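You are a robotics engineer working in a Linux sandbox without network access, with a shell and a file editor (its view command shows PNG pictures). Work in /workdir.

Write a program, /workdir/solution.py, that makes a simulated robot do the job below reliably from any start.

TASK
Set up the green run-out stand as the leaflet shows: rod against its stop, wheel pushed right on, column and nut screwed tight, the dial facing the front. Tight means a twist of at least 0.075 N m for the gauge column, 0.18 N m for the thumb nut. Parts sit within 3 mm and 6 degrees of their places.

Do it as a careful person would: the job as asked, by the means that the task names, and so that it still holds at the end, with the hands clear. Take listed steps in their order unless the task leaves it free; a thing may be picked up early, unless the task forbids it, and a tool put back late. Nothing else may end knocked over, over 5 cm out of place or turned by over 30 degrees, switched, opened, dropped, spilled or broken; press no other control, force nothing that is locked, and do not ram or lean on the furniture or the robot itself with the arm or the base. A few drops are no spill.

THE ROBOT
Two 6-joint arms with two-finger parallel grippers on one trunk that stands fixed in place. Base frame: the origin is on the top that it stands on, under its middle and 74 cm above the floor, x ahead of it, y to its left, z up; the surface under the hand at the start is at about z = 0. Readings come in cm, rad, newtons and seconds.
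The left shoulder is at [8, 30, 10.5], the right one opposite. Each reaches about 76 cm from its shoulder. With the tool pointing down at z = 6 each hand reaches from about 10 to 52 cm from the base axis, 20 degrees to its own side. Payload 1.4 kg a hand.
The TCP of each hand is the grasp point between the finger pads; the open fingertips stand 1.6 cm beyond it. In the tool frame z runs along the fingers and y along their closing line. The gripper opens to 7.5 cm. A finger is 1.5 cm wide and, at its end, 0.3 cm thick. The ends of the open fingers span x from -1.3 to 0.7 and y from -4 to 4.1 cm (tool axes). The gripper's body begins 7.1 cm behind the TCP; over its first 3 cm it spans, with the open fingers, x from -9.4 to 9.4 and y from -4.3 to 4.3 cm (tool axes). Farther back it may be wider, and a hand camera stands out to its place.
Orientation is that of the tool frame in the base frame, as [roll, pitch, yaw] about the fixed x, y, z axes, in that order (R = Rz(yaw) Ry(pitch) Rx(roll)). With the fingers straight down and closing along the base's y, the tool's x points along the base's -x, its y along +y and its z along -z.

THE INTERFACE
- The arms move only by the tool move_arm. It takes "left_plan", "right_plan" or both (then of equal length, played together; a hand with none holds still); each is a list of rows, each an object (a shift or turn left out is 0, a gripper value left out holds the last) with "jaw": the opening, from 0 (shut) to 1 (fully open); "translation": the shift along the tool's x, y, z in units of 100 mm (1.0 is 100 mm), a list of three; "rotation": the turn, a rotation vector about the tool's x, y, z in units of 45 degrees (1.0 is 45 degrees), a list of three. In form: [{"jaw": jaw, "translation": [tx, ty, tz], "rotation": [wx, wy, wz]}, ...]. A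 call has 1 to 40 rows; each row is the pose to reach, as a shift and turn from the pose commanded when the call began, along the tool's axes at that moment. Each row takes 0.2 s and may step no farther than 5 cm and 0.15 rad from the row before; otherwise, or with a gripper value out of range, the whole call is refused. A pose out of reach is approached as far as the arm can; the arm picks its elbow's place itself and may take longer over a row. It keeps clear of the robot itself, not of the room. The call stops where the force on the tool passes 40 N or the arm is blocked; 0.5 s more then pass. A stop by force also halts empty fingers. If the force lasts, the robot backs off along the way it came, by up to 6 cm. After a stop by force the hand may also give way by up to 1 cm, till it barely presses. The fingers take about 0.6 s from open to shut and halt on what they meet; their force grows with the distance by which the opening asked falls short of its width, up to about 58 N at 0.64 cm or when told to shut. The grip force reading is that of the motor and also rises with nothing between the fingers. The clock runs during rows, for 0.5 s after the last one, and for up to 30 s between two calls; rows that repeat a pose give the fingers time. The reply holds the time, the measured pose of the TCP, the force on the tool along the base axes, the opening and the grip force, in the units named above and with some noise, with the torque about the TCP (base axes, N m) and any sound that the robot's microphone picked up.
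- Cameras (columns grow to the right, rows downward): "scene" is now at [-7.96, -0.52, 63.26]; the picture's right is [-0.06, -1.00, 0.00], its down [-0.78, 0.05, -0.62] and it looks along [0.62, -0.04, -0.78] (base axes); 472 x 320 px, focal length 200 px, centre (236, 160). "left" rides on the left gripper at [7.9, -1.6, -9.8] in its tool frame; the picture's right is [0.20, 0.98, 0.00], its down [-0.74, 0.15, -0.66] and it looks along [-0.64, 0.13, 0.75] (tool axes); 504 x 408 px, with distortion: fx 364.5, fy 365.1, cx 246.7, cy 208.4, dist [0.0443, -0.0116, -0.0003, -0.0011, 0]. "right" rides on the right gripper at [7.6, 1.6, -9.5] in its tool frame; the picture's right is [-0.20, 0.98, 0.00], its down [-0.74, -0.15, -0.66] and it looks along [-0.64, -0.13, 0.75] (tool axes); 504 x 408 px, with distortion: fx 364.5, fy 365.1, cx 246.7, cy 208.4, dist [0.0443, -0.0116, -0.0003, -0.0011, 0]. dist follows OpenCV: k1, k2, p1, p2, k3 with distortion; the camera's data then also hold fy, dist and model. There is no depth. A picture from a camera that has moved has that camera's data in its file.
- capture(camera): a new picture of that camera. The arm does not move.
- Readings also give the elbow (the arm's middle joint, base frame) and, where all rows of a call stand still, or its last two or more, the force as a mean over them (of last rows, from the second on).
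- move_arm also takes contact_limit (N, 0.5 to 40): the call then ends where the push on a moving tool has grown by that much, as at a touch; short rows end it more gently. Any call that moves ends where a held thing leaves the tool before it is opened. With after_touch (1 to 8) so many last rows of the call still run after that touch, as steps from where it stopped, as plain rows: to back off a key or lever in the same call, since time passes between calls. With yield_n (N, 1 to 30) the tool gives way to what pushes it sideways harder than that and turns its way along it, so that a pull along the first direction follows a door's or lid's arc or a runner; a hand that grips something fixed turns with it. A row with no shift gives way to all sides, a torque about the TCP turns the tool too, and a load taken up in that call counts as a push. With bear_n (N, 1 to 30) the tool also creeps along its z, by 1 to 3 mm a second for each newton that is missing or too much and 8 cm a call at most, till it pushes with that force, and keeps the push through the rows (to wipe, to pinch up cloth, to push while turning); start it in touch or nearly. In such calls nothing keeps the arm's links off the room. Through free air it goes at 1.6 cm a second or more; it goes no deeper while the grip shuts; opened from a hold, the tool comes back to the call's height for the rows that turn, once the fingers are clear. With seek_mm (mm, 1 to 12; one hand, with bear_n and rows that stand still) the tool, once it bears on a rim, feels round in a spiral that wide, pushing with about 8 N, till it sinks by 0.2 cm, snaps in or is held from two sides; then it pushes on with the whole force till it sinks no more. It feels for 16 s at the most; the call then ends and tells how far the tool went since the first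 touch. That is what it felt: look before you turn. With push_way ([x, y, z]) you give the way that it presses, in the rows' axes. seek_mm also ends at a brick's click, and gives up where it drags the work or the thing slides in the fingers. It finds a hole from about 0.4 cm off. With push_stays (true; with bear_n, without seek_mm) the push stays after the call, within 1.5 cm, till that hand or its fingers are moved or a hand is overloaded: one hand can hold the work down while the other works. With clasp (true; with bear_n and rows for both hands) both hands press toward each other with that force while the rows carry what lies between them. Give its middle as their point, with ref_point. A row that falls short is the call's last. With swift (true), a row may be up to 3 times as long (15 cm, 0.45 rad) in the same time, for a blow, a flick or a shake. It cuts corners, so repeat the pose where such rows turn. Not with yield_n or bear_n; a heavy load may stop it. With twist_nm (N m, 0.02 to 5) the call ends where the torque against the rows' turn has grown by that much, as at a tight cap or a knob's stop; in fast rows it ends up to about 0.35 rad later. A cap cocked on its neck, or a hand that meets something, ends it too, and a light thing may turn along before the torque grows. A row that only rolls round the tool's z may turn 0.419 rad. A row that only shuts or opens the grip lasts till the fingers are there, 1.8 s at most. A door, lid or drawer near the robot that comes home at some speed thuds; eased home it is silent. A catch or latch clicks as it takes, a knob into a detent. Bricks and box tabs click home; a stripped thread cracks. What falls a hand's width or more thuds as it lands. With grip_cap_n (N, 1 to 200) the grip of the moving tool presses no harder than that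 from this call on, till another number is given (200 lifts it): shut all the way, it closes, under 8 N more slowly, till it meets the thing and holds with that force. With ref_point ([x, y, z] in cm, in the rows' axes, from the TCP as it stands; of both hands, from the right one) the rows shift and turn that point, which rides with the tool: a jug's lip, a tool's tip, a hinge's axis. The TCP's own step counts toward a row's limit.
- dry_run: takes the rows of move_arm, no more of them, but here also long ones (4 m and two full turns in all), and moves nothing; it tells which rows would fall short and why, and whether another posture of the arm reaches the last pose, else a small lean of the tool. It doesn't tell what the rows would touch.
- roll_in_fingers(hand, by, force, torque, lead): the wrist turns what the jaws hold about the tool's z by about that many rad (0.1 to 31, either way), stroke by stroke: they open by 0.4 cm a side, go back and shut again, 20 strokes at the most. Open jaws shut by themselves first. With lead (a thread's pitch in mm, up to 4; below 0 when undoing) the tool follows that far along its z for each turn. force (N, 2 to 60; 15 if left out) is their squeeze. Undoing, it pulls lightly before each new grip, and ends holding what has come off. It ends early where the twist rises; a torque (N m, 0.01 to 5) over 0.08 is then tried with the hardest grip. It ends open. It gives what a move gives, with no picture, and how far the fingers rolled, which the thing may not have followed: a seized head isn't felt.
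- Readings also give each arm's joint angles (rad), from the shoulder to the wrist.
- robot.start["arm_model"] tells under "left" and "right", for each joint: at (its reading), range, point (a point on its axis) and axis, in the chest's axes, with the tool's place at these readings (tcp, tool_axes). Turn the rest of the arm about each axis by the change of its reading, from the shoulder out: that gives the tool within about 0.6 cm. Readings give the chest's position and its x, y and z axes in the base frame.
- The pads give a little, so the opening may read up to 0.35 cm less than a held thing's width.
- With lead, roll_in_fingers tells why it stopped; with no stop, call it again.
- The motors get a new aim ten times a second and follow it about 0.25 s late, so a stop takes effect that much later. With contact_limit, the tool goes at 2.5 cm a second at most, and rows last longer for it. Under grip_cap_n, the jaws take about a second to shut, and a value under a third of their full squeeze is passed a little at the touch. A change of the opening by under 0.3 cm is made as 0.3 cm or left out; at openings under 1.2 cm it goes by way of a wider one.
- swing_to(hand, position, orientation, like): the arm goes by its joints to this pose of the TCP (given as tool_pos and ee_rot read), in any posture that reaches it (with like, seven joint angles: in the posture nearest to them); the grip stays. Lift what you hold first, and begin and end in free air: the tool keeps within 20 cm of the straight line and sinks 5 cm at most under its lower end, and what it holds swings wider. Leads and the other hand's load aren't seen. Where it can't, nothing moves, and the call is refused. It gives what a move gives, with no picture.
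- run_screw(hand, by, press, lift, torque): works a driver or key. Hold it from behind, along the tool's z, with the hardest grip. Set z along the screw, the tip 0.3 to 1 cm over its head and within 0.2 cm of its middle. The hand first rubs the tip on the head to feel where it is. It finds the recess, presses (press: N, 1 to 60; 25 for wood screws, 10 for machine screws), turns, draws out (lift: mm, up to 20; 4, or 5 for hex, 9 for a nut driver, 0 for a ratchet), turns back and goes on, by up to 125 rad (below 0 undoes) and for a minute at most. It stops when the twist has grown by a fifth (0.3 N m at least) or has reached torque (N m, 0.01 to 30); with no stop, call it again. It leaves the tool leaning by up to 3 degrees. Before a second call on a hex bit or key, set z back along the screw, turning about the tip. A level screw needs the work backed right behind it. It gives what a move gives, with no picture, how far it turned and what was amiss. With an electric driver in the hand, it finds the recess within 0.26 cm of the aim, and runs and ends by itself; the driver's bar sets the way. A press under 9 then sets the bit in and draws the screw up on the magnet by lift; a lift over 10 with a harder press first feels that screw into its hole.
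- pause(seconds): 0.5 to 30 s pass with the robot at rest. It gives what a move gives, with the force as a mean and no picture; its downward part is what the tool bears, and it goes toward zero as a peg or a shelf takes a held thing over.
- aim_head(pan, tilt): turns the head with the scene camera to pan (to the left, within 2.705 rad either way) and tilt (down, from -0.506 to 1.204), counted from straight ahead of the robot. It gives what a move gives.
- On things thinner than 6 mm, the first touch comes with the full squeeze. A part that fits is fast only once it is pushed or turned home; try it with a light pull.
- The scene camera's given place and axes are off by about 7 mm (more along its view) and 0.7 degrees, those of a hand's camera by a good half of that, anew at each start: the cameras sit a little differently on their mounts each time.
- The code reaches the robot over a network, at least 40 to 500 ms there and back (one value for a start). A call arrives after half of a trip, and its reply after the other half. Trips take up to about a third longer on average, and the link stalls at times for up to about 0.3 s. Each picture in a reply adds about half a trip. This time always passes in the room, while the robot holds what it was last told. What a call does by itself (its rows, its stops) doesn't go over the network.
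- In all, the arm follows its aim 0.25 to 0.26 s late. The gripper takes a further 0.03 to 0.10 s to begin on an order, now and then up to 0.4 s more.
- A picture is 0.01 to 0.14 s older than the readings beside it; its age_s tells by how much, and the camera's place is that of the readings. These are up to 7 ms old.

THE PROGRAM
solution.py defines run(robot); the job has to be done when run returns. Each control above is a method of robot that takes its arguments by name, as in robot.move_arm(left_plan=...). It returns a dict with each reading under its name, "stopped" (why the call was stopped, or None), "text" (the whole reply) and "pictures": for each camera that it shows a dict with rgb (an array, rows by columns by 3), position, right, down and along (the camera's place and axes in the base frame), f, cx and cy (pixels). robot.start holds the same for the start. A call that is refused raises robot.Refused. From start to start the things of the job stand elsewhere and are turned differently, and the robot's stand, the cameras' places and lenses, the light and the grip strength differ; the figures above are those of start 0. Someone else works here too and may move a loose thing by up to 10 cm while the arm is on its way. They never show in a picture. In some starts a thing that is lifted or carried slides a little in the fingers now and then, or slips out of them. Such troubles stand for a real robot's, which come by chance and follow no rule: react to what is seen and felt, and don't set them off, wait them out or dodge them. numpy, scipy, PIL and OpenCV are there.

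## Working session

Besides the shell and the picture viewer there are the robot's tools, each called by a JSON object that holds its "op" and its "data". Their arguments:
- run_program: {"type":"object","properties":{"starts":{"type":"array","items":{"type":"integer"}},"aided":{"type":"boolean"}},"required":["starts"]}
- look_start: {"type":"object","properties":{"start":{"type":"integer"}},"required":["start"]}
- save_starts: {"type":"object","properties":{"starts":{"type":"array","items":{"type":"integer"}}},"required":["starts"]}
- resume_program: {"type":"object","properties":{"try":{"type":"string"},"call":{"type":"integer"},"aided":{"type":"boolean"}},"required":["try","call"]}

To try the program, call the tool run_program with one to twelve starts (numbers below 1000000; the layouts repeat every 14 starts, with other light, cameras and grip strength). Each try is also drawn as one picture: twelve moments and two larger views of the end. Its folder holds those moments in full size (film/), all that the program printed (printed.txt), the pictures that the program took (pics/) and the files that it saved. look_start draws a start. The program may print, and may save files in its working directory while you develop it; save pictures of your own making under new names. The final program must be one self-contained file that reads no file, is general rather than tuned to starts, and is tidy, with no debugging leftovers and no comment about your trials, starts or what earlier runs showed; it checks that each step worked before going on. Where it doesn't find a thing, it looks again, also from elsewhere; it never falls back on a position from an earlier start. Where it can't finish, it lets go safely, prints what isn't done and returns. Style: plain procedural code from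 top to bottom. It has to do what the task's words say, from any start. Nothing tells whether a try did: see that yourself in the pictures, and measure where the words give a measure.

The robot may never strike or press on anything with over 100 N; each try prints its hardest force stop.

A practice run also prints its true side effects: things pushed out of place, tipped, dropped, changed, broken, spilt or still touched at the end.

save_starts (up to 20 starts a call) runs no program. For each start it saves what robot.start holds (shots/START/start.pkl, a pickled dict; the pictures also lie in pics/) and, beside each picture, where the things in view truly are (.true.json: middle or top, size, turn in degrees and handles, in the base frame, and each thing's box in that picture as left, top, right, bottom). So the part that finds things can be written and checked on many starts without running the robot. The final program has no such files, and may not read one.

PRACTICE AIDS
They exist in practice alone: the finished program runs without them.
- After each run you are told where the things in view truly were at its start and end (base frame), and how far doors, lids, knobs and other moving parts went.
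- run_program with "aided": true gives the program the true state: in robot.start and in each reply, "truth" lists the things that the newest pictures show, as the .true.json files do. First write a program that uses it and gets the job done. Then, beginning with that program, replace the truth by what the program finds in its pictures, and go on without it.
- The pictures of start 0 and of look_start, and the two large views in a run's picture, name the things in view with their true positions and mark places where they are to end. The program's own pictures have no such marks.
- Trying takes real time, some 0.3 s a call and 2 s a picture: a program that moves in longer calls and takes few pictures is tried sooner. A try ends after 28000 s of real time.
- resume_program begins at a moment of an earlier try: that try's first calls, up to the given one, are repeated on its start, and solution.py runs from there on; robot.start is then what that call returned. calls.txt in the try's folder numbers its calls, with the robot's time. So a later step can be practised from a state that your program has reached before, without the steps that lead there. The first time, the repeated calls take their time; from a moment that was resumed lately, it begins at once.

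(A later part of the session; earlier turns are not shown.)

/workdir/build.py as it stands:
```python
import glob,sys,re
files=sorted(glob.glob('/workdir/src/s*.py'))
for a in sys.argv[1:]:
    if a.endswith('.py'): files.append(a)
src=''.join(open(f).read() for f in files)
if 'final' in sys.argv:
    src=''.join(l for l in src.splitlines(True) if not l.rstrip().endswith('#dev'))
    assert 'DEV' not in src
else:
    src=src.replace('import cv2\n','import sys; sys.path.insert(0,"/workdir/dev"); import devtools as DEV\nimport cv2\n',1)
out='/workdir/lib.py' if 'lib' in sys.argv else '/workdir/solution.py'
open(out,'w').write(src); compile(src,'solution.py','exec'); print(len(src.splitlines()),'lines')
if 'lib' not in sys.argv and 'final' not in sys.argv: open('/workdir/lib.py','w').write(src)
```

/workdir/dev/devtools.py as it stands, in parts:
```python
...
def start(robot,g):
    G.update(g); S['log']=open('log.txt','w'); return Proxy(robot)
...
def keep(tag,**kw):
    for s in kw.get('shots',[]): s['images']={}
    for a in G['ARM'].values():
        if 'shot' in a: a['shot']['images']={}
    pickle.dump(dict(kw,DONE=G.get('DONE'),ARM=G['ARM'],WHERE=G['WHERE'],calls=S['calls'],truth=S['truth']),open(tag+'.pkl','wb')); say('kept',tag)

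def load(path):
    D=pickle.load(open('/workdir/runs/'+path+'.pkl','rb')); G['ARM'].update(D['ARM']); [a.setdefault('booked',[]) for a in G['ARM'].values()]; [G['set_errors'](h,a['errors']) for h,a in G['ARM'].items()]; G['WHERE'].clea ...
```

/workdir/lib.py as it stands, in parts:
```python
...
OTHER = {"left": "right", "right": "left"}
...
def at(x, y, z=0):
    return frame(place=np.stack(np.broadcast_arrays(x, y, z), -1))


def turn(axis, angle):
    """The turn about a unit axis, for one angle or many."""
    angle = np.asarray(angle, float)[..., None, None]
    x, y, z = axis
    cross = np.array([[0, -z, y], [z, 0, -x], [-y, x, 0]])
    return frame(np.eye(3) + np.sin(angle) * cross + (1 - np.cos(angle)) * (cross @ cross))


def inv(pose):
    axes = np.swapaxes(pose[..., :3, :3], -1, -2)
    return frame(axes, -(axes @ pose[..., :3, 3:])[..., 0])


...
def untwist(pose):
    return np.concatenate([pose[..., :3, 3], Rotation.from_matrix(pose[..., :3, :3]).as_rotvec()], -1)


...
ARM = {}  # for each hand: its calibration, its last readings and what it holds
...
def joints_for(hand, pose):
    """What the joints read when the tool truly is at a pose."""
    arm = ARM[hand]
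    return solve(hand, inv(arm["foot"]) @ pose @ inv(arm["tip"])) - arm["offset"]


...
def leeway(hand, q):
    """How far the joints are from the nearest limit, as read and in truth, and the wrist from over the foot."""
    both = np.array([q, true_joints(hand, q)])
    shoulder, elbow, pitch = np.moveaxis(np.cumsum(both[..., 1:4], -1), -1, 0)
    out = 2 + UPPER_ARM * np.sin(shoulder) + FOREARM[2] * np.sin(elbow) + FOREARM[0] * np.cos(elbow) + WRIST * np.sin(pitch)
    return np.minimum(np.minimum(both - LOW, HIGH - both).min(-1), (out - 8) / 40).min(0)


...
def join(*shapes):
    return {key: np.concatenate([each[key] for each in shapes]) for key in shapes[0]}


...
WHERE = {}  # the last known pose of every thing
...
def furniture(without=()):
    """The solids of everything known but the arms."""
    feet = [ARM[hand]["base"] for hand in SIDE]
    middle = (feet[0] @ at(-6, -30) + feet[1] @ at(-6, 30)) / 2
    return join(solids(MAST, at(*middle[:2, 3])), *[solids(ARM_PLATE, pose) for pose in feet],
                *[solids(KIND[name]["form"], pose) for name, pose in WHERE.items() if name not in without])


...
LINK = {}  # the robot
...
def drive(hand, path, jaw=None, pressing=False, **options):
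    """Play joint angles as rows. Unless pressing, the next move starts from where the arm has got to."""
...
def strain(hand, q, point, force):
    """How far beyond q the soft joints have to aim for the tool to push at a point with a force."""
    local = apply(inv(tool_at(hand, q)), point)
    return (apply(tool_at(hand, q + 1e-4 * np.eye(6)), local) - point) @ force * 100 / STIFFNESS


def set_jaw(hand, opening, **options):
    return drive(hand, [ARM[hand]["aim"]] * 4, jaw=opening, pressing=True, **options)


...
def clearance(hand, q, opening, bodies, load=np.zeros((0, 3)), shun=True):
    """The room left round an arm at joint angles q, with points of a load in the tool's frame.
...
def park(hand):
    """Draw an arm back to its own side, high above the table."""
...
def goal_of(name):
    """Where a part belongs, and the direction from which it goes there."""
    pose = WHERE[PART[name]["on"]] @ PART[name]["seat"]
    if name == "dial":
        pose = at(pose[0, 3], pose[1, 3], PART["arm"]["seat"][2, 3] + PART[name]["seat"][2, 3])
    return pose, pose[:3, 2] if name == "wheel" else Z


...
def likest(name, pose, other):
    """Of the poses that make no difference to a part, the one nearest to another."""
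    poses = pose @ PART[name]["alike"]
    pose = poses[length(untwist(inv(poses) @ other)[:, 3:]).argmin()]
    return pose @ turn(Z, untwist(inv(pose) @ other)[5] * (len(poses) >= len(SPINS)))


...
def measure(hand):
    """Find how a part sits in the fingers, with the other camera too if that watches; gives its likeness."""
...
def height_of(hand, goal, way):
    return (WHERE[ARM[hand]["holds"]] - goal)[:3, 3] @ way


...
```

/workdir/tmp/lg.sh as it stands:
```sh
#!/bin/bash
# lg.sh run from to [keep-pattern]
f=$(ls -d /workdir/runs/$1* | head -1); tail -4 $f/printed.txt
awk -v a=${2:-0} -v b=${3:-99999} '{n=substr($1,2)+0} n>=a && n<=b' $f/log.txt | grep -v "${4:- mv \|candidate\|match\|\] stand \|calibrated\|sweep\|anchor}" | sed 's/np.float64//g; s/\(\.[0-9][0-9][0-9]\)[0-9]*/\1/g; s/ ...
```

```bash
cd /workdir; python - <<'E'
import pickle
D=pickle.load(open('runs/023_start0/column_on.pkl','rb'))
for k,v in D['truth'].items(): print(k,{a:b for a,b in v.items() if a not in('box','name')})
E
cat > dev/main_x7.py <<'E'

def run(robot):
    robot = DEV.start(robot, globals()); LINK['robot'] = robot
    hand = DEV.load('023_start0/column_on')['hand']; arm = ARM[hand]; name = 'column'
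    park(OTHER[hand]); arm['watched'] = False
    goal = likest(name, goal_of(name)[0], WHERE[name]); h = height_of(hand, goal, Z)
    def posture(angle, h): return joints_for(hand, at(0, 0, h) @ goal @ turn(Z, angle) @ inv(arm['grip']))
    angles = np.arange(-60, 61) * 0.05; Q = posture(angles, h)
    ok = (leeway(hand, Q) > 0.05) & (clearance(hand, Q, 2.6, furniture((name,))) > 0.3)
    DEV.say(''.join('#' if o else '.' for o in ok), leeway(hand, Q)[::10], clearance(hand, Q, 2.6, furniture((name,)))[::10])
    lo = hi = 60
    while lo > 0 and ok[lo - 1]: lo -= 1
    while hi < 120 and ok[hi + 1]: hi += 1
    lo, hi = angles[lo], angles[hi]; angle = 0; total = 0
    for stroke in range(12):
        while angle > lo + 0.05:
            new = max(angle - 0.6, lo); Q = posture(np.linspace(angle, new, 9)[1:], h)
            r = drive(hand, [q + strain(hand, q, goal[:3, 3], -2 * Z) for q in Q], pressing=True); total += angle - new; angle = new
            h = height_of(hand, goal, Z); lag = untwist(inv(goal @ turn(Z, angle)) @ WHERE[name])
            DEV.say('turn', stroke, total, 'h', h, 'xy', WHERE[name][:2, 3] - goal[:2, 3], 'lag', lag[3:], (Q[-1] - arm['q']), arm['torque'], arm['opening'])
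            if lag[5] > 0.12: break
        measure(hand); DEV.say(DEV.S['truth']['column'])
        if lag[5] > 0.12: break
        drive(hand, [Q[-1]] * 2, pressing=True); set_jaw(hand, 2.4)
        drive(hand, list(posture(np.linspace(angle, hi, int((hi - angle) / 0.11) + 2)[1:], h)), pressing=True); angle = hi
        set_jaw(hand, 0); goal = likest(name, goal, goal)
    DEV.keep('tight', hand=hand)
E
python build.py dev/main_x7.py
```

```text
stop {'centre': [30.0, 9.9, 4.9], 'size': [1.6, 1.6, 5.1], 'yaw': 33.0, 'tilt': 2, 'foot_top_z': [2.3, 7.5]}
rod {'centre': [30.0, -2.8, 5.9], 'size': [24.0, 1.2, 1.3], 'yaw': -90.0, 'tilt': 11, 'foot_top_z': [5.1, 6.6]}
wheel {'centre': [30.0, -13.2, 5.8], 'size': [1.8, 4.0, 4.0], 'yaw': -90.0, 'tilt': 36, 'foot_top_z': [3.0, 8.6]}
sleeve {'centre': [47.4, -17.2, 2.5], 'size': [2.6, 2.6, 5.0], 'yaw': -88.0, 'tilt': 0, 'foot_top_z': [0.0, 5.0]}
arm {'centre': [43.7, -28.8, 0.7], 'size': [2.2, 14.1, 1.4], 'yaw': -90.0, 'tilt': 0, 'foot_top_z': [0.0, 1.4]}
dial {'centre': [16.4, -2.0, 1.0], 'size': [5.2, 2.0, 10.9], 'yaw': 56.0, 'tilt': 90, 'foot_top_z': [0.0, 2.0]}
column {'centre': [37.0, -3.5, 7.7], 'size': [2.6, 2.6, 10.2], 'yaw': -35.0, 'tilt': 0, 'foot_top_z': [2.6, 12.8]}
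nut {'centre': [29.5, -28.2, 0.8], 'size': [2.8, 2.8, 1.6], 'yaw': 48.0, 'tilt': 0, 'foot_top_z': [0.0, 1.6]}
cradle {'centre': [40.9, 31.9, 1.6], 'size': [20.0, 12.0, 3.3], 'yaw': -79.0, 'tilt': 0, 'foot_top_z': [0.0, 3.3]}
board {'centre': [42.1, -37.6, 2.8], 'size': [8.0, 13.0, 5.6], 'yaw': -84.0, 'tilt': 0, 'foot_top_z': [0.0, 5.6]}
leaflet {'centre': [62.4, 2.1, 13.3], 'size': [42.0, 19.3, 26.5], 'yaw': -90.0, 'tilt': 0, 'foot_top_z': [0.0, 26.5]}
vee {'centre': [30.0, 3.5, 4.5], 'size': [2.6, 5.6, 4.6], 'yaw': 90.0, 'tilt': 0, 'foot_top_z': [2.2, 6.8]}
vee2 {'centre': [30.0, -10.5, 4.5], 'size': [2.6, 5.6, 4.6], 'yaw': 90.0, 'tilt': 0, 'foot_top_z': [2.2, 6.8]}
1682 lines
```

{"op": "resume_program", "data": {"try": "023_start0", "call": 350, "aided": true}}

```text
start 0: the program crashed; ended at 996 s after 81 calls; force stops 0; side effects: ro column is still touched; picture: runs/024_start0/film.png
truly, at the start (base frame, cm): dowelled vee block middle [16.1, 18.8, 2.3], turned 64.0 degrees; dowelled vee block middle [27.0, 30.6, 2.3], turned 95.0 degrees; end stop middle [38.2, -38.0, 3.7], turned -84.0 degrees; test rod middle [44.4, 32.6, 3.2], turned -79.0 degrees; turning wheel middle [38.5, 27.4, 4.2], turned -79.0 degrees; height sleeve middle [47.4, -17.2, 2.5], turned -88.0 degrees; gauge arm middle [43.7, -28.8, 0.7], turned -90.0 degrees; dial gauge middle [40.0, -13.8, 3.2], turned -112.0 degrees; gauge column middle [16.2, -24.1, 0.9], turned -147.0 degrees; thumb nut middle [29.5, -28.2, 0.8], turned 48.0 degrees; cradle board middle [40.9, 31.9, 1.6], turned -79.0 degrees; gauge board middle [42.2, -37.6, 2.8], turned -84.0 degrees; leaflet middle [62.4, 2.1, 13.3], turned -90.0 degrees
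truly, at the end (base frame, cm): dowelled vee block middle [30.0, 3.5, 4.5], turned 90.0 degrees; dowelled vee block middle [30.0, -10.5, 4.5], turned 90.0 degrees; end stop middle [30.0, 9.9, 4.9], turned 33.0 degrees; test rod middle [30.0, -2.8, 5.9], turned -90.0 degrees; turning wheel middle [30.0, -13.2, 5.8], turned -90.0 degrees; height sleeve middle [47.4, -17.2, 2.5], turned -88.0 degrees; gauge arm middle [43.7, -28.8, 0.7], turned -90.0 degrees; dial gauge middle [16.4, -2.0, 1.0], turned 56.0 degrees; gauge column middle [37.0, -3.5, 7.3], turned -32.0 degrees; thumb nut middle [29.5, -28.2, 0.8], turned 48.0 degrees; leaflet middle [62.4, 2.1, 13.3], turned -90.0 degrees; cradle board middle [40.9, 31.9, 1.6], turned -79.0 degrees; gauge board middle [42.1, -37.6, 2.8], turned -84.0 degrees
Traceback (most recent call last):
  File "solution.py", line 1680, in run
    drive(hand, list(posture(np.linspace(angle, hi, int((hi - angle) / 0.11) + 2)[1:], h)), pressing=True); angle = hi
    ~~~~~^^^^^^^^^^^^^^^^^^^^^^^^^^^^^^^^^^^^^^^^^^^^^^^^^^^^^^^^^^^^^^^^^^^^^^^^^^^^^^^^^^^^^^^^^^^^^^^^^
  File "solution.py", line 657, in drive
    reply = LINK["robot"].move_arm(**{hand + "_plan": rows}, **options)
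  File "/workdir/dev/devtools.py", line 16, in call
    r=f(**kw); S['calls']+=1; note(r); return r
Refused: row 1 steps farther than a row can; nothing moved
```

```bash
cd /workdir; W=230 tmp/lg.sh 024 0 999 " mv \|anchor\|measure"; grep -i "sound\|heard\|crack" runs/024*/log.txt | cut -c100-400
```

```text
           ~~~~~~~~~~~~^^
Refused: row 1 steps farther than a row can; nothing moved
[351 792s] ..............################################################################################........................... [-0.649 -0.14 0.19 0.275 0.342 0.376 0.369 0.323 0.247 0.16 -0.277 -0.787 -0.937] [1.058 1.22 0.6
[352 795s] turn 0 0.6 h 0.587 xy [ 0.034 -0.009] lag [-0.002 -0.005 0.005] [-0.001 0.005 -0.005 0.004 -0.003 0.004] [0.06 0.13 0.09] 1.1
[353 797s] turn 0 1.2 h 0.554 xy [-0.03 0.092] lag [ 0.003 -0.003 0.007] [-0.003 0.004 -0.007 0.008 -0. 0.004] [0.01 0.01 0.07] 1.1
[354 800s] turn 0 1.8 h 0.534 xy [ 0.008 -0.03 ] lag [ 0.004 -0.001 0.006] [ 0. 0.006 -0.01 0.009 -0. 0.006] [0.01 0.03 0.07] 1.1
[355 802s] turn 0 2.3 h 0.51 xy [-0.043 0.013] lag [ 0.001 -0.004 0.015] [-0.004 0. -0.001 0.002 -0.005 0.011] [ 0.14 -0.08 0.11] 1.1
[356 802s] held column [ 7.01 -0.022 2.692 0.001 -0.001 -1.238]
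[356 802s] {'name': 'gauge column', 'centre': [37.0, -3.5, 7.7], 'size': [2.6, 2.6, 10.2], 'yaw': -164.0, 'tilt': 0, 'foot_top_z': [2.6, 12.8]}
[361 818s] turn 1 2.9 h 0.657 xy [0.036 0.091] lag [-0.004 -0.003 0.006] [ 0. 0.002 0.003 -0.001 0.002 0.007] [-0.28 0.36 0.08] 1.1
[362 820s] turn 1 3.5 h 0.61 xy [0.082 0.128] lag [-0.006 -0.004 0.012] [-0.002 0.003 -0.006 0.009 -0. 0.01 ] [-0.09 0.31 0.08] 1.1
[363 823s] turn 1 4.1 h 0.611 xy [0.092 0.155] lag [-0.002 -0.009 0.008] [-0.002 0.004 -0.006 0.011 0. 0.006] [0.11 0.28 0.11] 1.1
[364 825s] turn 1 4.7 h 0.613 xy [0.126 0.1 ] lag [ 0.002 -0.007 0.007] [-0.001 0.002 -0.003 0.009 -0.001 0.006] [0.23 0.06 0.13] 1.1
[365 828s] turn 1 5.3 h 0.608 xy [ 0.203 -0.082] lag [ 0.003 -0.005 0.002] [ 0.003 0.003 -0.004 0.008 -0.002 0.006] [ 0.02 -0.02 0.11] 1.1
[366 830s] turn 1 5.9 h 0.552 xy [ 0.062 -0.143] lag [-0.003 -0.004 0.005] [ 0.002 -0.002 0.001 -0.001 -0.004 0.006] [ 0.22 -0.24 0.07] 1.1
[367 833s] turn 1 6.25 h 0.565 xy [ 0.039 -0.141] lag [ 0.002 -0.003 0.01 ] [ 0.002 0.003 -0.004 0.003 -0.004 0.011] [-0.06 -0.01 0.05] 1.1
[368 833s] held column [ 7.022 -0.023 2.636 0.001 -0.001 -1.243]
[368 833s] {'name': 'gauge column', 'centre': [37.0, -3.5, 7.6], 'size': [2.6, 2.6, 10.2], 'yaw': -31.0, 'tilt': 0, 'foot_top_z': [2.5, 12.7]}
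[373 849s] turn 2 6.85 h 0.727 xy [0.019 0.093] lag [-0.004 -0.003 0.007] [-0. 0.003 0.002 -0.001 0.002 0.007] [-0.13 0.19 0.09] 1.1
[374 851s] turn 2 7.45 h 0.757 xy [0.071 0.119] lag [-0.002 -0.002 0.009] [-0.001 -0.001 0.003 0. 0.001 0.007] [0. 0.2 0.09] 1.1
[375 853s] turn 2 8.05 h 0.717 xy [0.117 0.078] lag [-0.002 -0.004 0.01 ] [-0. -0. -0.001 0.005 0.001 0.01 ] [-0.04 0.16 0.08] 1.1
[376 856s] turn 2 8.65 h 0.712 xy [0.188 0.01 ] lag [-0.001 -0.007 0.011] [ 0.001 0.002 -0.003 0.008 -0.002 0.012] [0.14 0. 0.07] 1.1
[377 858s] turn 2 9.25 h 0.712 xy [ 0.192 -0.103] lag [-0.001 -0.006 0.005] [ 0.002 -0.001 0.001 0.002 -0.005 0.007] [-0.03 -0.07 0.11] 1.1
[378 861s] turn 2 9.85 h 0.696 xy [ 0.097 -0.11 ] lag [ 0.003 -0.004 0.006] [ 0.001 0.004 -0.006 0.007 -0.005 0.007] [0. 0. 0.1] 1.1
[379 863s] turn 2 10.2 h 0.676 xy [ 0.077 -0.175] lag [ 0.003 -0.005 0.01 ] [ 0.001 0.003 -0.005 0.004 -0.007 0.011] [-0.03 0.07 0.04] 1.1
[380 863s] held column [ 7.007 0.04 2.657 -0.005 -0.007 -1.232]
[380 863s] {'name': 'gauge column', 'centre': [37.0, -3.5, 7.5], 'size': [2.6, 2.6, 10.2], 'yaw': 101.0, 'tilt': 0, 'foot_top_z': [2.4, 12.6]}
[385 879s] turn 3 10.8 h 0.696 xy [-0.006 0.086] lag [-0.003 -0.002 0.009] [-0.001 0.002 -0.002 0.002 0.001 0.008] [-0.04 0.1 0.05] 1.1
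[386 882s] turn 3 11.4 h 0.617 xy [ 0.111 -0.004] lag [-0.004 -0.003 0.008] [ 0.001 0.004 -0.009 0.009 0. 0.009] [-0.17 0.09 0.06] 1.1
[387 884s] turn 3 12.0 h 0.636 xy [ 0.119 -0.055] lag [-0.005 -0.001 0.006] [ 0. 0.001 -0. 0.001 -0.003 0.007] [-0.08 0.16 0.09] 1.1
[388 886s] turn 3 12.6 h 0.655 xy [0.065 0.061] lag [-0.004 -0.006 0.007] [-0.004 0.002 -0.002 0.004 -0.005 0.004] [0.12 0.21 0.05] 1.1
[389 889s] turn 3 13.2 h 0.641 xy [ 0.106 -0.02 ] lag [ 0.003 -0.005 0.003] [ 0.001 0.004 -0.006 0.008 -0.002 0.004] [-0.03 -0.03 0.03] 1.1
[390 891s] turn 3 13.8 h 0.583 xy [ 0.082 -0.033] lag [ 0.001 -0.003 0.004] [ 0. -0.001 -0.001 0.003 -0.003 0.005] [-0.05 0. 0.07] 1.1
[391 894s] turn 3 14.15 h 0.551 xy [ 0.052 -0.023] lag [ 0.002 -0.002 0.011] [ 0. 0.001 -0.002 0.004 -0.003 0.011] [-0.22 0.02 0.04] 1.1
[392 894s] held column [ 6.994 0.089 2.643 -0.003 -0.001 -1.242]
[392 894s] {'name': 'gauge column', 'centre': [37.0, -3.5, 7.4], 'size': [2.6, 2.6, 10.2], 'yaw': -125.0, 'tilt': 0, 'foot_top_z': [2.3, 12.5]}
[397 910s] turn 4 14.75 h 0.539 xy [-0.009 0.071] lag [-0. -0.003 0.01 ] [ 0. -0. -0. -0. 0.004 0.011] [ 0.14 -0.21 0.05] 1.1
[398 912s] turn 4 15.35 h 0.535 xy [0.093 0.046] lag [-0.003 -0.003 0.009] [ 0. 0.001 -0.002 0.004 0.001 0.009] [ 0. -0.04 0.08] 1.1
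[399 915s] turn 4 15.95 h 0.543 xy [0.111 0.073] lag [-0.004 -0.005 0.009] [-0.001 0.002 -0.002 0.006 -0.002 0.008] [-0.13 0.18 0.04] 1.1
[400 917s] turn 4 16.55 h 0.551 xy [ 0.185 -0.006] lag [-0.003 -0.005 0.006] [ 0. -0.001 0.002 0.003 -0.004 0.007] [ 0.03 -0.03 -0.01] 1.1
[401 920s] turn 4 17.15 h 0.533 xy [ 0.264 -0.068] lag [ 0. -0.012 0.009] [-0. 0.002 -0.003 0.009 -0.009 0.01 ] [ 0.06 -0.08 0.1 ] 1.1
[402 922s] turn 4 17.75 h 0.495 xy [ 0.128 -0.09 ] lag [ 0.001 -0.008 0.007] [-0.001 -0.001 -0. 0.003 -0.008 0.006] [-0.05 -0.07 0.07] 1.1
[403 925s] turn 4 18.1 h 0.468 xy [ 0.031 -0.038] lag [ 0.001 -0.003 0.011] [-0.001 -0. -0.001 0.002 -0.004 0.01 ] [-0.19 0.04 0.04] 1.1
[404 925s] held column [ 6.997 0.053 2.525 -0.003 -0.001 -1.244]
[404 925s] {'name': 'gauge column', 'centre': [37.0, -3.5, 7.3], 'size': [2.6, 2.6, 10.2], 'yaw': 9.0, 'tilt': 0, 'foot_top_z': [2.2, 12.4]}
[409 941s] turn 5 18.7 h 0.532 xy [-0.014 0.169] lag [-0.005 -0. 0.016] [-0.004 0.003 -0.002 0.002 -0. 0.012] [0.01 0.07 0.2 ] 1.1
[410 943s] turn 5 19.3 h 0.523 xy [0.167 0.233] lag [-0.008 -0.005 0.034] [-0.004 0.001 -0.001 0.006 0.001 0.03 ] [-0.02 0.08 0.32] 1.1
[411 946s] turn 5 19.9 h 0.55 xy [0.485 0.455] lag [-0.008 -0.022 0.017] [-0.003 0.002 -0.001 0.022 -0.002 0.014] [-0.03 0.14 0.19] 1.07
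[412 948s] turn 5 20.5 h 0.552 xy [2.039 0.995] lag [ 0.008 -0.069 0.022] [ 0.002 -0.005 0.007 0.067 -0.016 0.026] [ 0.03 -0.06 0.03] 0.0
[413 951s] turn 5 21.1 h 0.483 xy [1.613 0.557] lag [ 0.032 -0.038 0.11 ] [ 0.005 -0.005 0.004 0.066 0. 0.116] [0.37 0.23 1.25] 0.0
[414 954s] turn 5 21.7 h 0.451 xy [ 1.569 -0.551] lag [ 0.025 -0.033 -0.016] [ 0.015 -0.003 0.004 0.023 -0.034 -0.001] [0.19 0.12 0.07] 0.0
[415 956s] turn 5 22.05 h 0.443 xy [ 1.027 -1.202] lag [ 0.014 -0.039 -0.014] [ 0.015 -0.001 0.003 -0.003 -0.041 -0.001] [0.06 0.01 0.07] 0.0
[416 956s] held column [ 7.742 -2.035 3.015 -0.042 -0.036 -1.253]
[416 956s] {'name': 'gauge column', 'centre': [37.0, -3.5, 7.3], 'size': [2.6, 2.6, 10.2], 'yaw': -31.0, 'tilt': 0, 'foot_top_z': [2.2, 12.4]}
[421 972s] turn 6 22.65 h 0.263 xy [0.112 0.662] lag [-0.012 -0.019 0.024] [-0.001 -0.001 -0.004 0.018 0.015 0.022] [ 0.36 -0.17 0.16] 1.1
[422 975s] turn 6 23.25 h 0.385 xy [0.87 2.264] lag [-0.031 -0.067 0.031] [-0.013 -0.001 0.006 0.064 0.023 0.014] [ 0.04 -0.02 0.01] 0.0
[423 978s] turn 6 23.85 h 0.375 xy [1.484 1.57 ] lag [-0.007 -0.065 0.006] [-0.002 -0.006 0.007 0.064 0.003 0.002] [-0.13 0.17 0.13] 0.0
[424 980s] turn 6 24.45 h 0.353 xy [2.178 1.101] lag [ 0.011 -0.075 -0.009] [ 0.003 -0.004 0.003 0.075 -0.022 -0.003] [0.06 0.15 0.11] 0.0
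[425 982s] turn 6 25.05 h 0.668 xy [2.463 1.389] lag [ 0.071 -0.06 -0.011] [ 0.006 0.003 0.002 0.086 -0.013 -0.005] [-0.07 0.13 0.09] 0.0
[426 985s] turn 6 25.65 h 0.581 xy [1.89 0.579] lag [ 0.054 -0.018 -0.018] [ 0.007 -0.007 0.005 0.053 -0.021 -0.011] [0. 0.09 0.01] 0.0
[427 987s] turn 6 26.0 h 0.504 xy [1.962 0.147] lag [ 0.056 -0.011 -0.016] [ 0.01 -0.004 0.001 0.049 -0.031 -0.007] [-0.07 0.16 0.01] 0.0
[428 987s] held column [ 9.665 -0.264 3.606 0.12 -0.077 -1.298]
[428 987s] {'name': 'gauge column', 'centre': [37.0, -3.5, 7.3], 'size': [2.6, 2.6, 10.2], 'yaw': -32.0, 'tilt': 0, 'foot_top_z': [2.2, 12.4]}
```

```bash
cd /workdir; wc -l src/*.py; cat build.py; cat src/s1*.py
```

```text
  164 src/s1_frames.py
  179 src/s2_shapes.py
   91 src/s3_parts.py
  177 src/s4_vision.py
  220 src/s5_motion.py
  215 src/s6_calibrate.py
  157 src/s7_find.py
  176 src/s8a_plan.py
  250 src/s8b_handle.py
   25 src/s9_main.py
 1654 total
import glob,sys,re
files=sorted(glob.glob('/workdir/src/s*.py'))
for a in sys.argv[1:]:
    if a.endswith('.py'): files.append(a)
src=''.join(open(f).read() for f in files)
if 'final' in sys.argv:
    src=''.join(l for l in src.splitlines(True) if not l.rstrip().endswith('#dev'))
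    assert 'DEV' not in src
else:
    src=src.replace('import cv2\n','import sys; sys.path.insert(0,"/workdir/dev"); import devtools as DEV\nimport cv2\n',1)
out='/workdir/lib.py' if 'lib' in sys.argv else '/workdir/solution.py'
open(out,'w').write(src); compile(src,'solution.py','exec'); print(len(src.splitlines()),'lines')
if 'lib' not in sys.argv and 'final' not in sys.argv: open('/workdir/lib.py','w').write(src)
"""Set up the run-out stand as its leaflet shows.

The hand cameras find the stand, and the stand then serves as the target that
calibrates both arms. Every part is found by matching its edges, picked up, measured
in the hand, steered onto its seat under both cameras and checked there.

Lengths are in cm. Poses are 4 x 4 matrices in the stand's frame: the origin is on
the table under the middle of the steel plate, x runs to the back, y to the left.
"""
import cv2
import numpy as np
from scipy.spatial import ConvexHull
from scipy.spatial.transform import Rotation

cv2.setNumThreads(1)
X, Y, Z = np.eye(3)
SAME = np.eye(4)
SIDE = {"left": 1.0, "right": -1.0}
OTHER = {"left": "right", "right": "left"}
RANDOM = np.random.default_rng(0)


class Trouble(Exception):
    """A step did not go as planned."""


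# ---------------------------------------------------------------- poses

def frame(axes=np.eye(3), place=(0, 0, 0)):
    axes, place = np.asarray(axes, float), np.asarray(place, float)
    pose = np.zeros(np.broadcast_shapes(axes.shape[:-2], place.shape[:-1]) + (4, 4))
    pose[..., :3, :3], pose[..., :3, 3], pose[..., 3, 3] = axes, place, 1
    return pose


def at(x, y, z=0):
    return frame(place=np.stack(np.broadcast_arrays(x, y, z), -1))


def turn(axis, angle):
    """The turn about a unit axis, for one angle or many."""
    angle = np.asarray(angle, float)[..., None, None]
    x, y, z = axis
    cross = np.array([[0, -z, y], [z, 0, -x], [-y, x, 0]])
    return frame(np.eye(3) + np.sin(angle) * cross + (1 - np.cos(angle)) * (cross @ cross))


def inv(pose):
    axes = np.swapaxes(pose[..., :3, :3], -1, -2)
    return frame(axes, -(axes @ pose[..., :3, 3:])[..., 0])


def apply(pose, points):
    points = np.asarray(points)
    place = pose[..., None, :3, 3] if pose.ndim > 2 and points.ndim > 1 else pose[..., :3, 3]
    return points @ np.swapaxes(pose[..., :3, :3], -1, -2) + place


def twist(step):
    """The pose that shifts by step[:3] and turns by the rotation vector step[3:]."""
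    step = np.asarray(step, float)
    return frame(Rotation.from_rotvec(step[..., 3:6]).as_matrix(), step[..., :3])


def untwist(pose):
    return np.concatenate([pose[..., :3, 3], Rotation.from_matrix(pose[..., :3, :3]).as_rotvec()], -1)


def length(vectors):
    return np.linalg.norm(vectors, axis=-1)


def unit(vectors):
    return vectors / np.maximum(length(vectors), 1e-12)[..., None]


def grid(*axes):
    return np.stack(np.meshgrid(*axes, indexing="ij"), -1).reshape(-1, len(axes))


def around(count):
    return np.arange(count) * 2 * np.pi / count


def between(start, end, count):
    """Poses on the straight way from start to end, the end included."""
    share = np.arange(1, count + 1)[:, None] / count
    return start @ twist(share * untwist(inv(start) @ end))


# ---------------------------------------------------------------- the arms' joints

LOW = np.array([-2.583, -1.536, 0.39, -1.536, 0.035, -2.059])
HIGH = np.array([3.019, 2.059, 3.054, 1.536, 3.107, 2.059])
UPPER_ARM, FOREARM, WRIST, TOOL = 26.4, (-6, 0, 24.5), 7.4, (4.4, 0, 16.63)
DOWN = frame(np.diag([-1.0, 1, -1]))

ARM = {}  # for each hand: its calibration, its last readings and what it holds


def chain(hand, q):
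    """The frames of the links and of the tool, seen from the arm's foot."""
    side = SIDE[hand]
    links = [at(0, 0, 10.5) @ turn(Z, -side * q[..., 0])]
    for offset, axis, angle in (((2, 0, 0), Y, q[..., 1]), ((0, 0, UPPER_ARM), Y, q[..., 2]),
                                (FOREARM, Y, q[..., 3]), ((0, 0, WRIST), X, side * (np.pi / 2 - q[..., 4])),
                                ((0, 0, 0), Z, -side * q[..., 5])):
        links.append(links[-1] @ at(*offset) @ turn(axis, angle))
    return links + [links[-1] @ at(*TOOL)]


def solve(hand, pose):
    """The joint angles for a tool pose seen from the arm's foot; a straight elbow if it is too far."""
    side = SIDE[hand]
    wrist = pose[..., :3, 3] - pose[..., :3, :3] @ np.array(TOOL) - (0, 0, 10.5)
    swing = np.arctan2(wrist[..., 1], wrist[..., 0])
    local = turn(Z, -swing) @ pose
    pitch = np.arctan2(local[..., 0, 2], local[..., 2, 2]) % (2 * np.pi)
    lean = -np.arcsin(np.clip(local[..., 1, 2], -1, 1))
    rest = turn(X, -lean) @ turn(Y, -pitch) @ local
    out = length(wrist[..., :2]) - 2 - WRIST * np.sin(pitch)
    up = wrist[..., 2] - WRIST * np.cos(pitch)
    first, second = UPPER_ARM, length(FOREARM)
    bend = np.arccos(np.clip((out ** 2 + up ** 2 - first ** 2 - second ** 2) / (2 * first * second), -1, 1))
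    shoulder = np.arctan2(out, up) - np.arctan2(second * np.sin(bend), first + second * np.cos(bend))
    elbow = bend + np.arctan2(-FOREARM[0], FOREARM[2])
    return np.stack([-side * swing, shoulder, elbow, pitch - shoulder - elbow, np.pi / 2 - side * lean,
                     -side * np.arctan2(rest[..., 1, 0], rest[..., 0, 0])], -1)


def foot(hand):
    return at(6, 30 * SIDE[hand])


def tool_at(hand, q):
    """Where the tool truly is when the joints read q."""
    arm = ARM[hand]
    return arm["foot"] @ chain(hand, q + arm["offset"])[-1] @ arm["tip"]


def joints_for(hand, pose):
    """What the joints read when the tool truly is at a pose."""
    arm = ARM[hand]
    return solve(hand, inv(arm["foot"]) @ pose @ inv(arm["tip"])) - arm["offset"]


def true_joints(hand, q):
    """How the arm stands on its true base when the joints read q."""
    arm = ARM[hand]
    return solve(hand, inv(arm["base"]) @ arm["foot"] @ chain(hand, q + arm["offset"])[-1])


def leeway(hand, q):
    """How far the joints are from the nearest limit, as read and in truth, and the wrist from over the foot."""
    both = np.array([q, true_joints(hand, q)])
    shoulder, elbow, pitch = np.moveaxis(np.cumsum(both[..., 1:4], -1), -1, 0)
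    out = 2 + UPPER_ARM * np.sin(shoulder) + FOREARM[2] * np.sin(elbow) + FOREARM[0] * np.cos(elbow) + WRIST * np.sin(pitch)
    return np.minimum(np.minimum(both - LOW, HIGH - both).min(-1), (out - 8) / 40).min(0)


def tool(hand):
    return tool_at(hand, ARM[hand]["q"])
```

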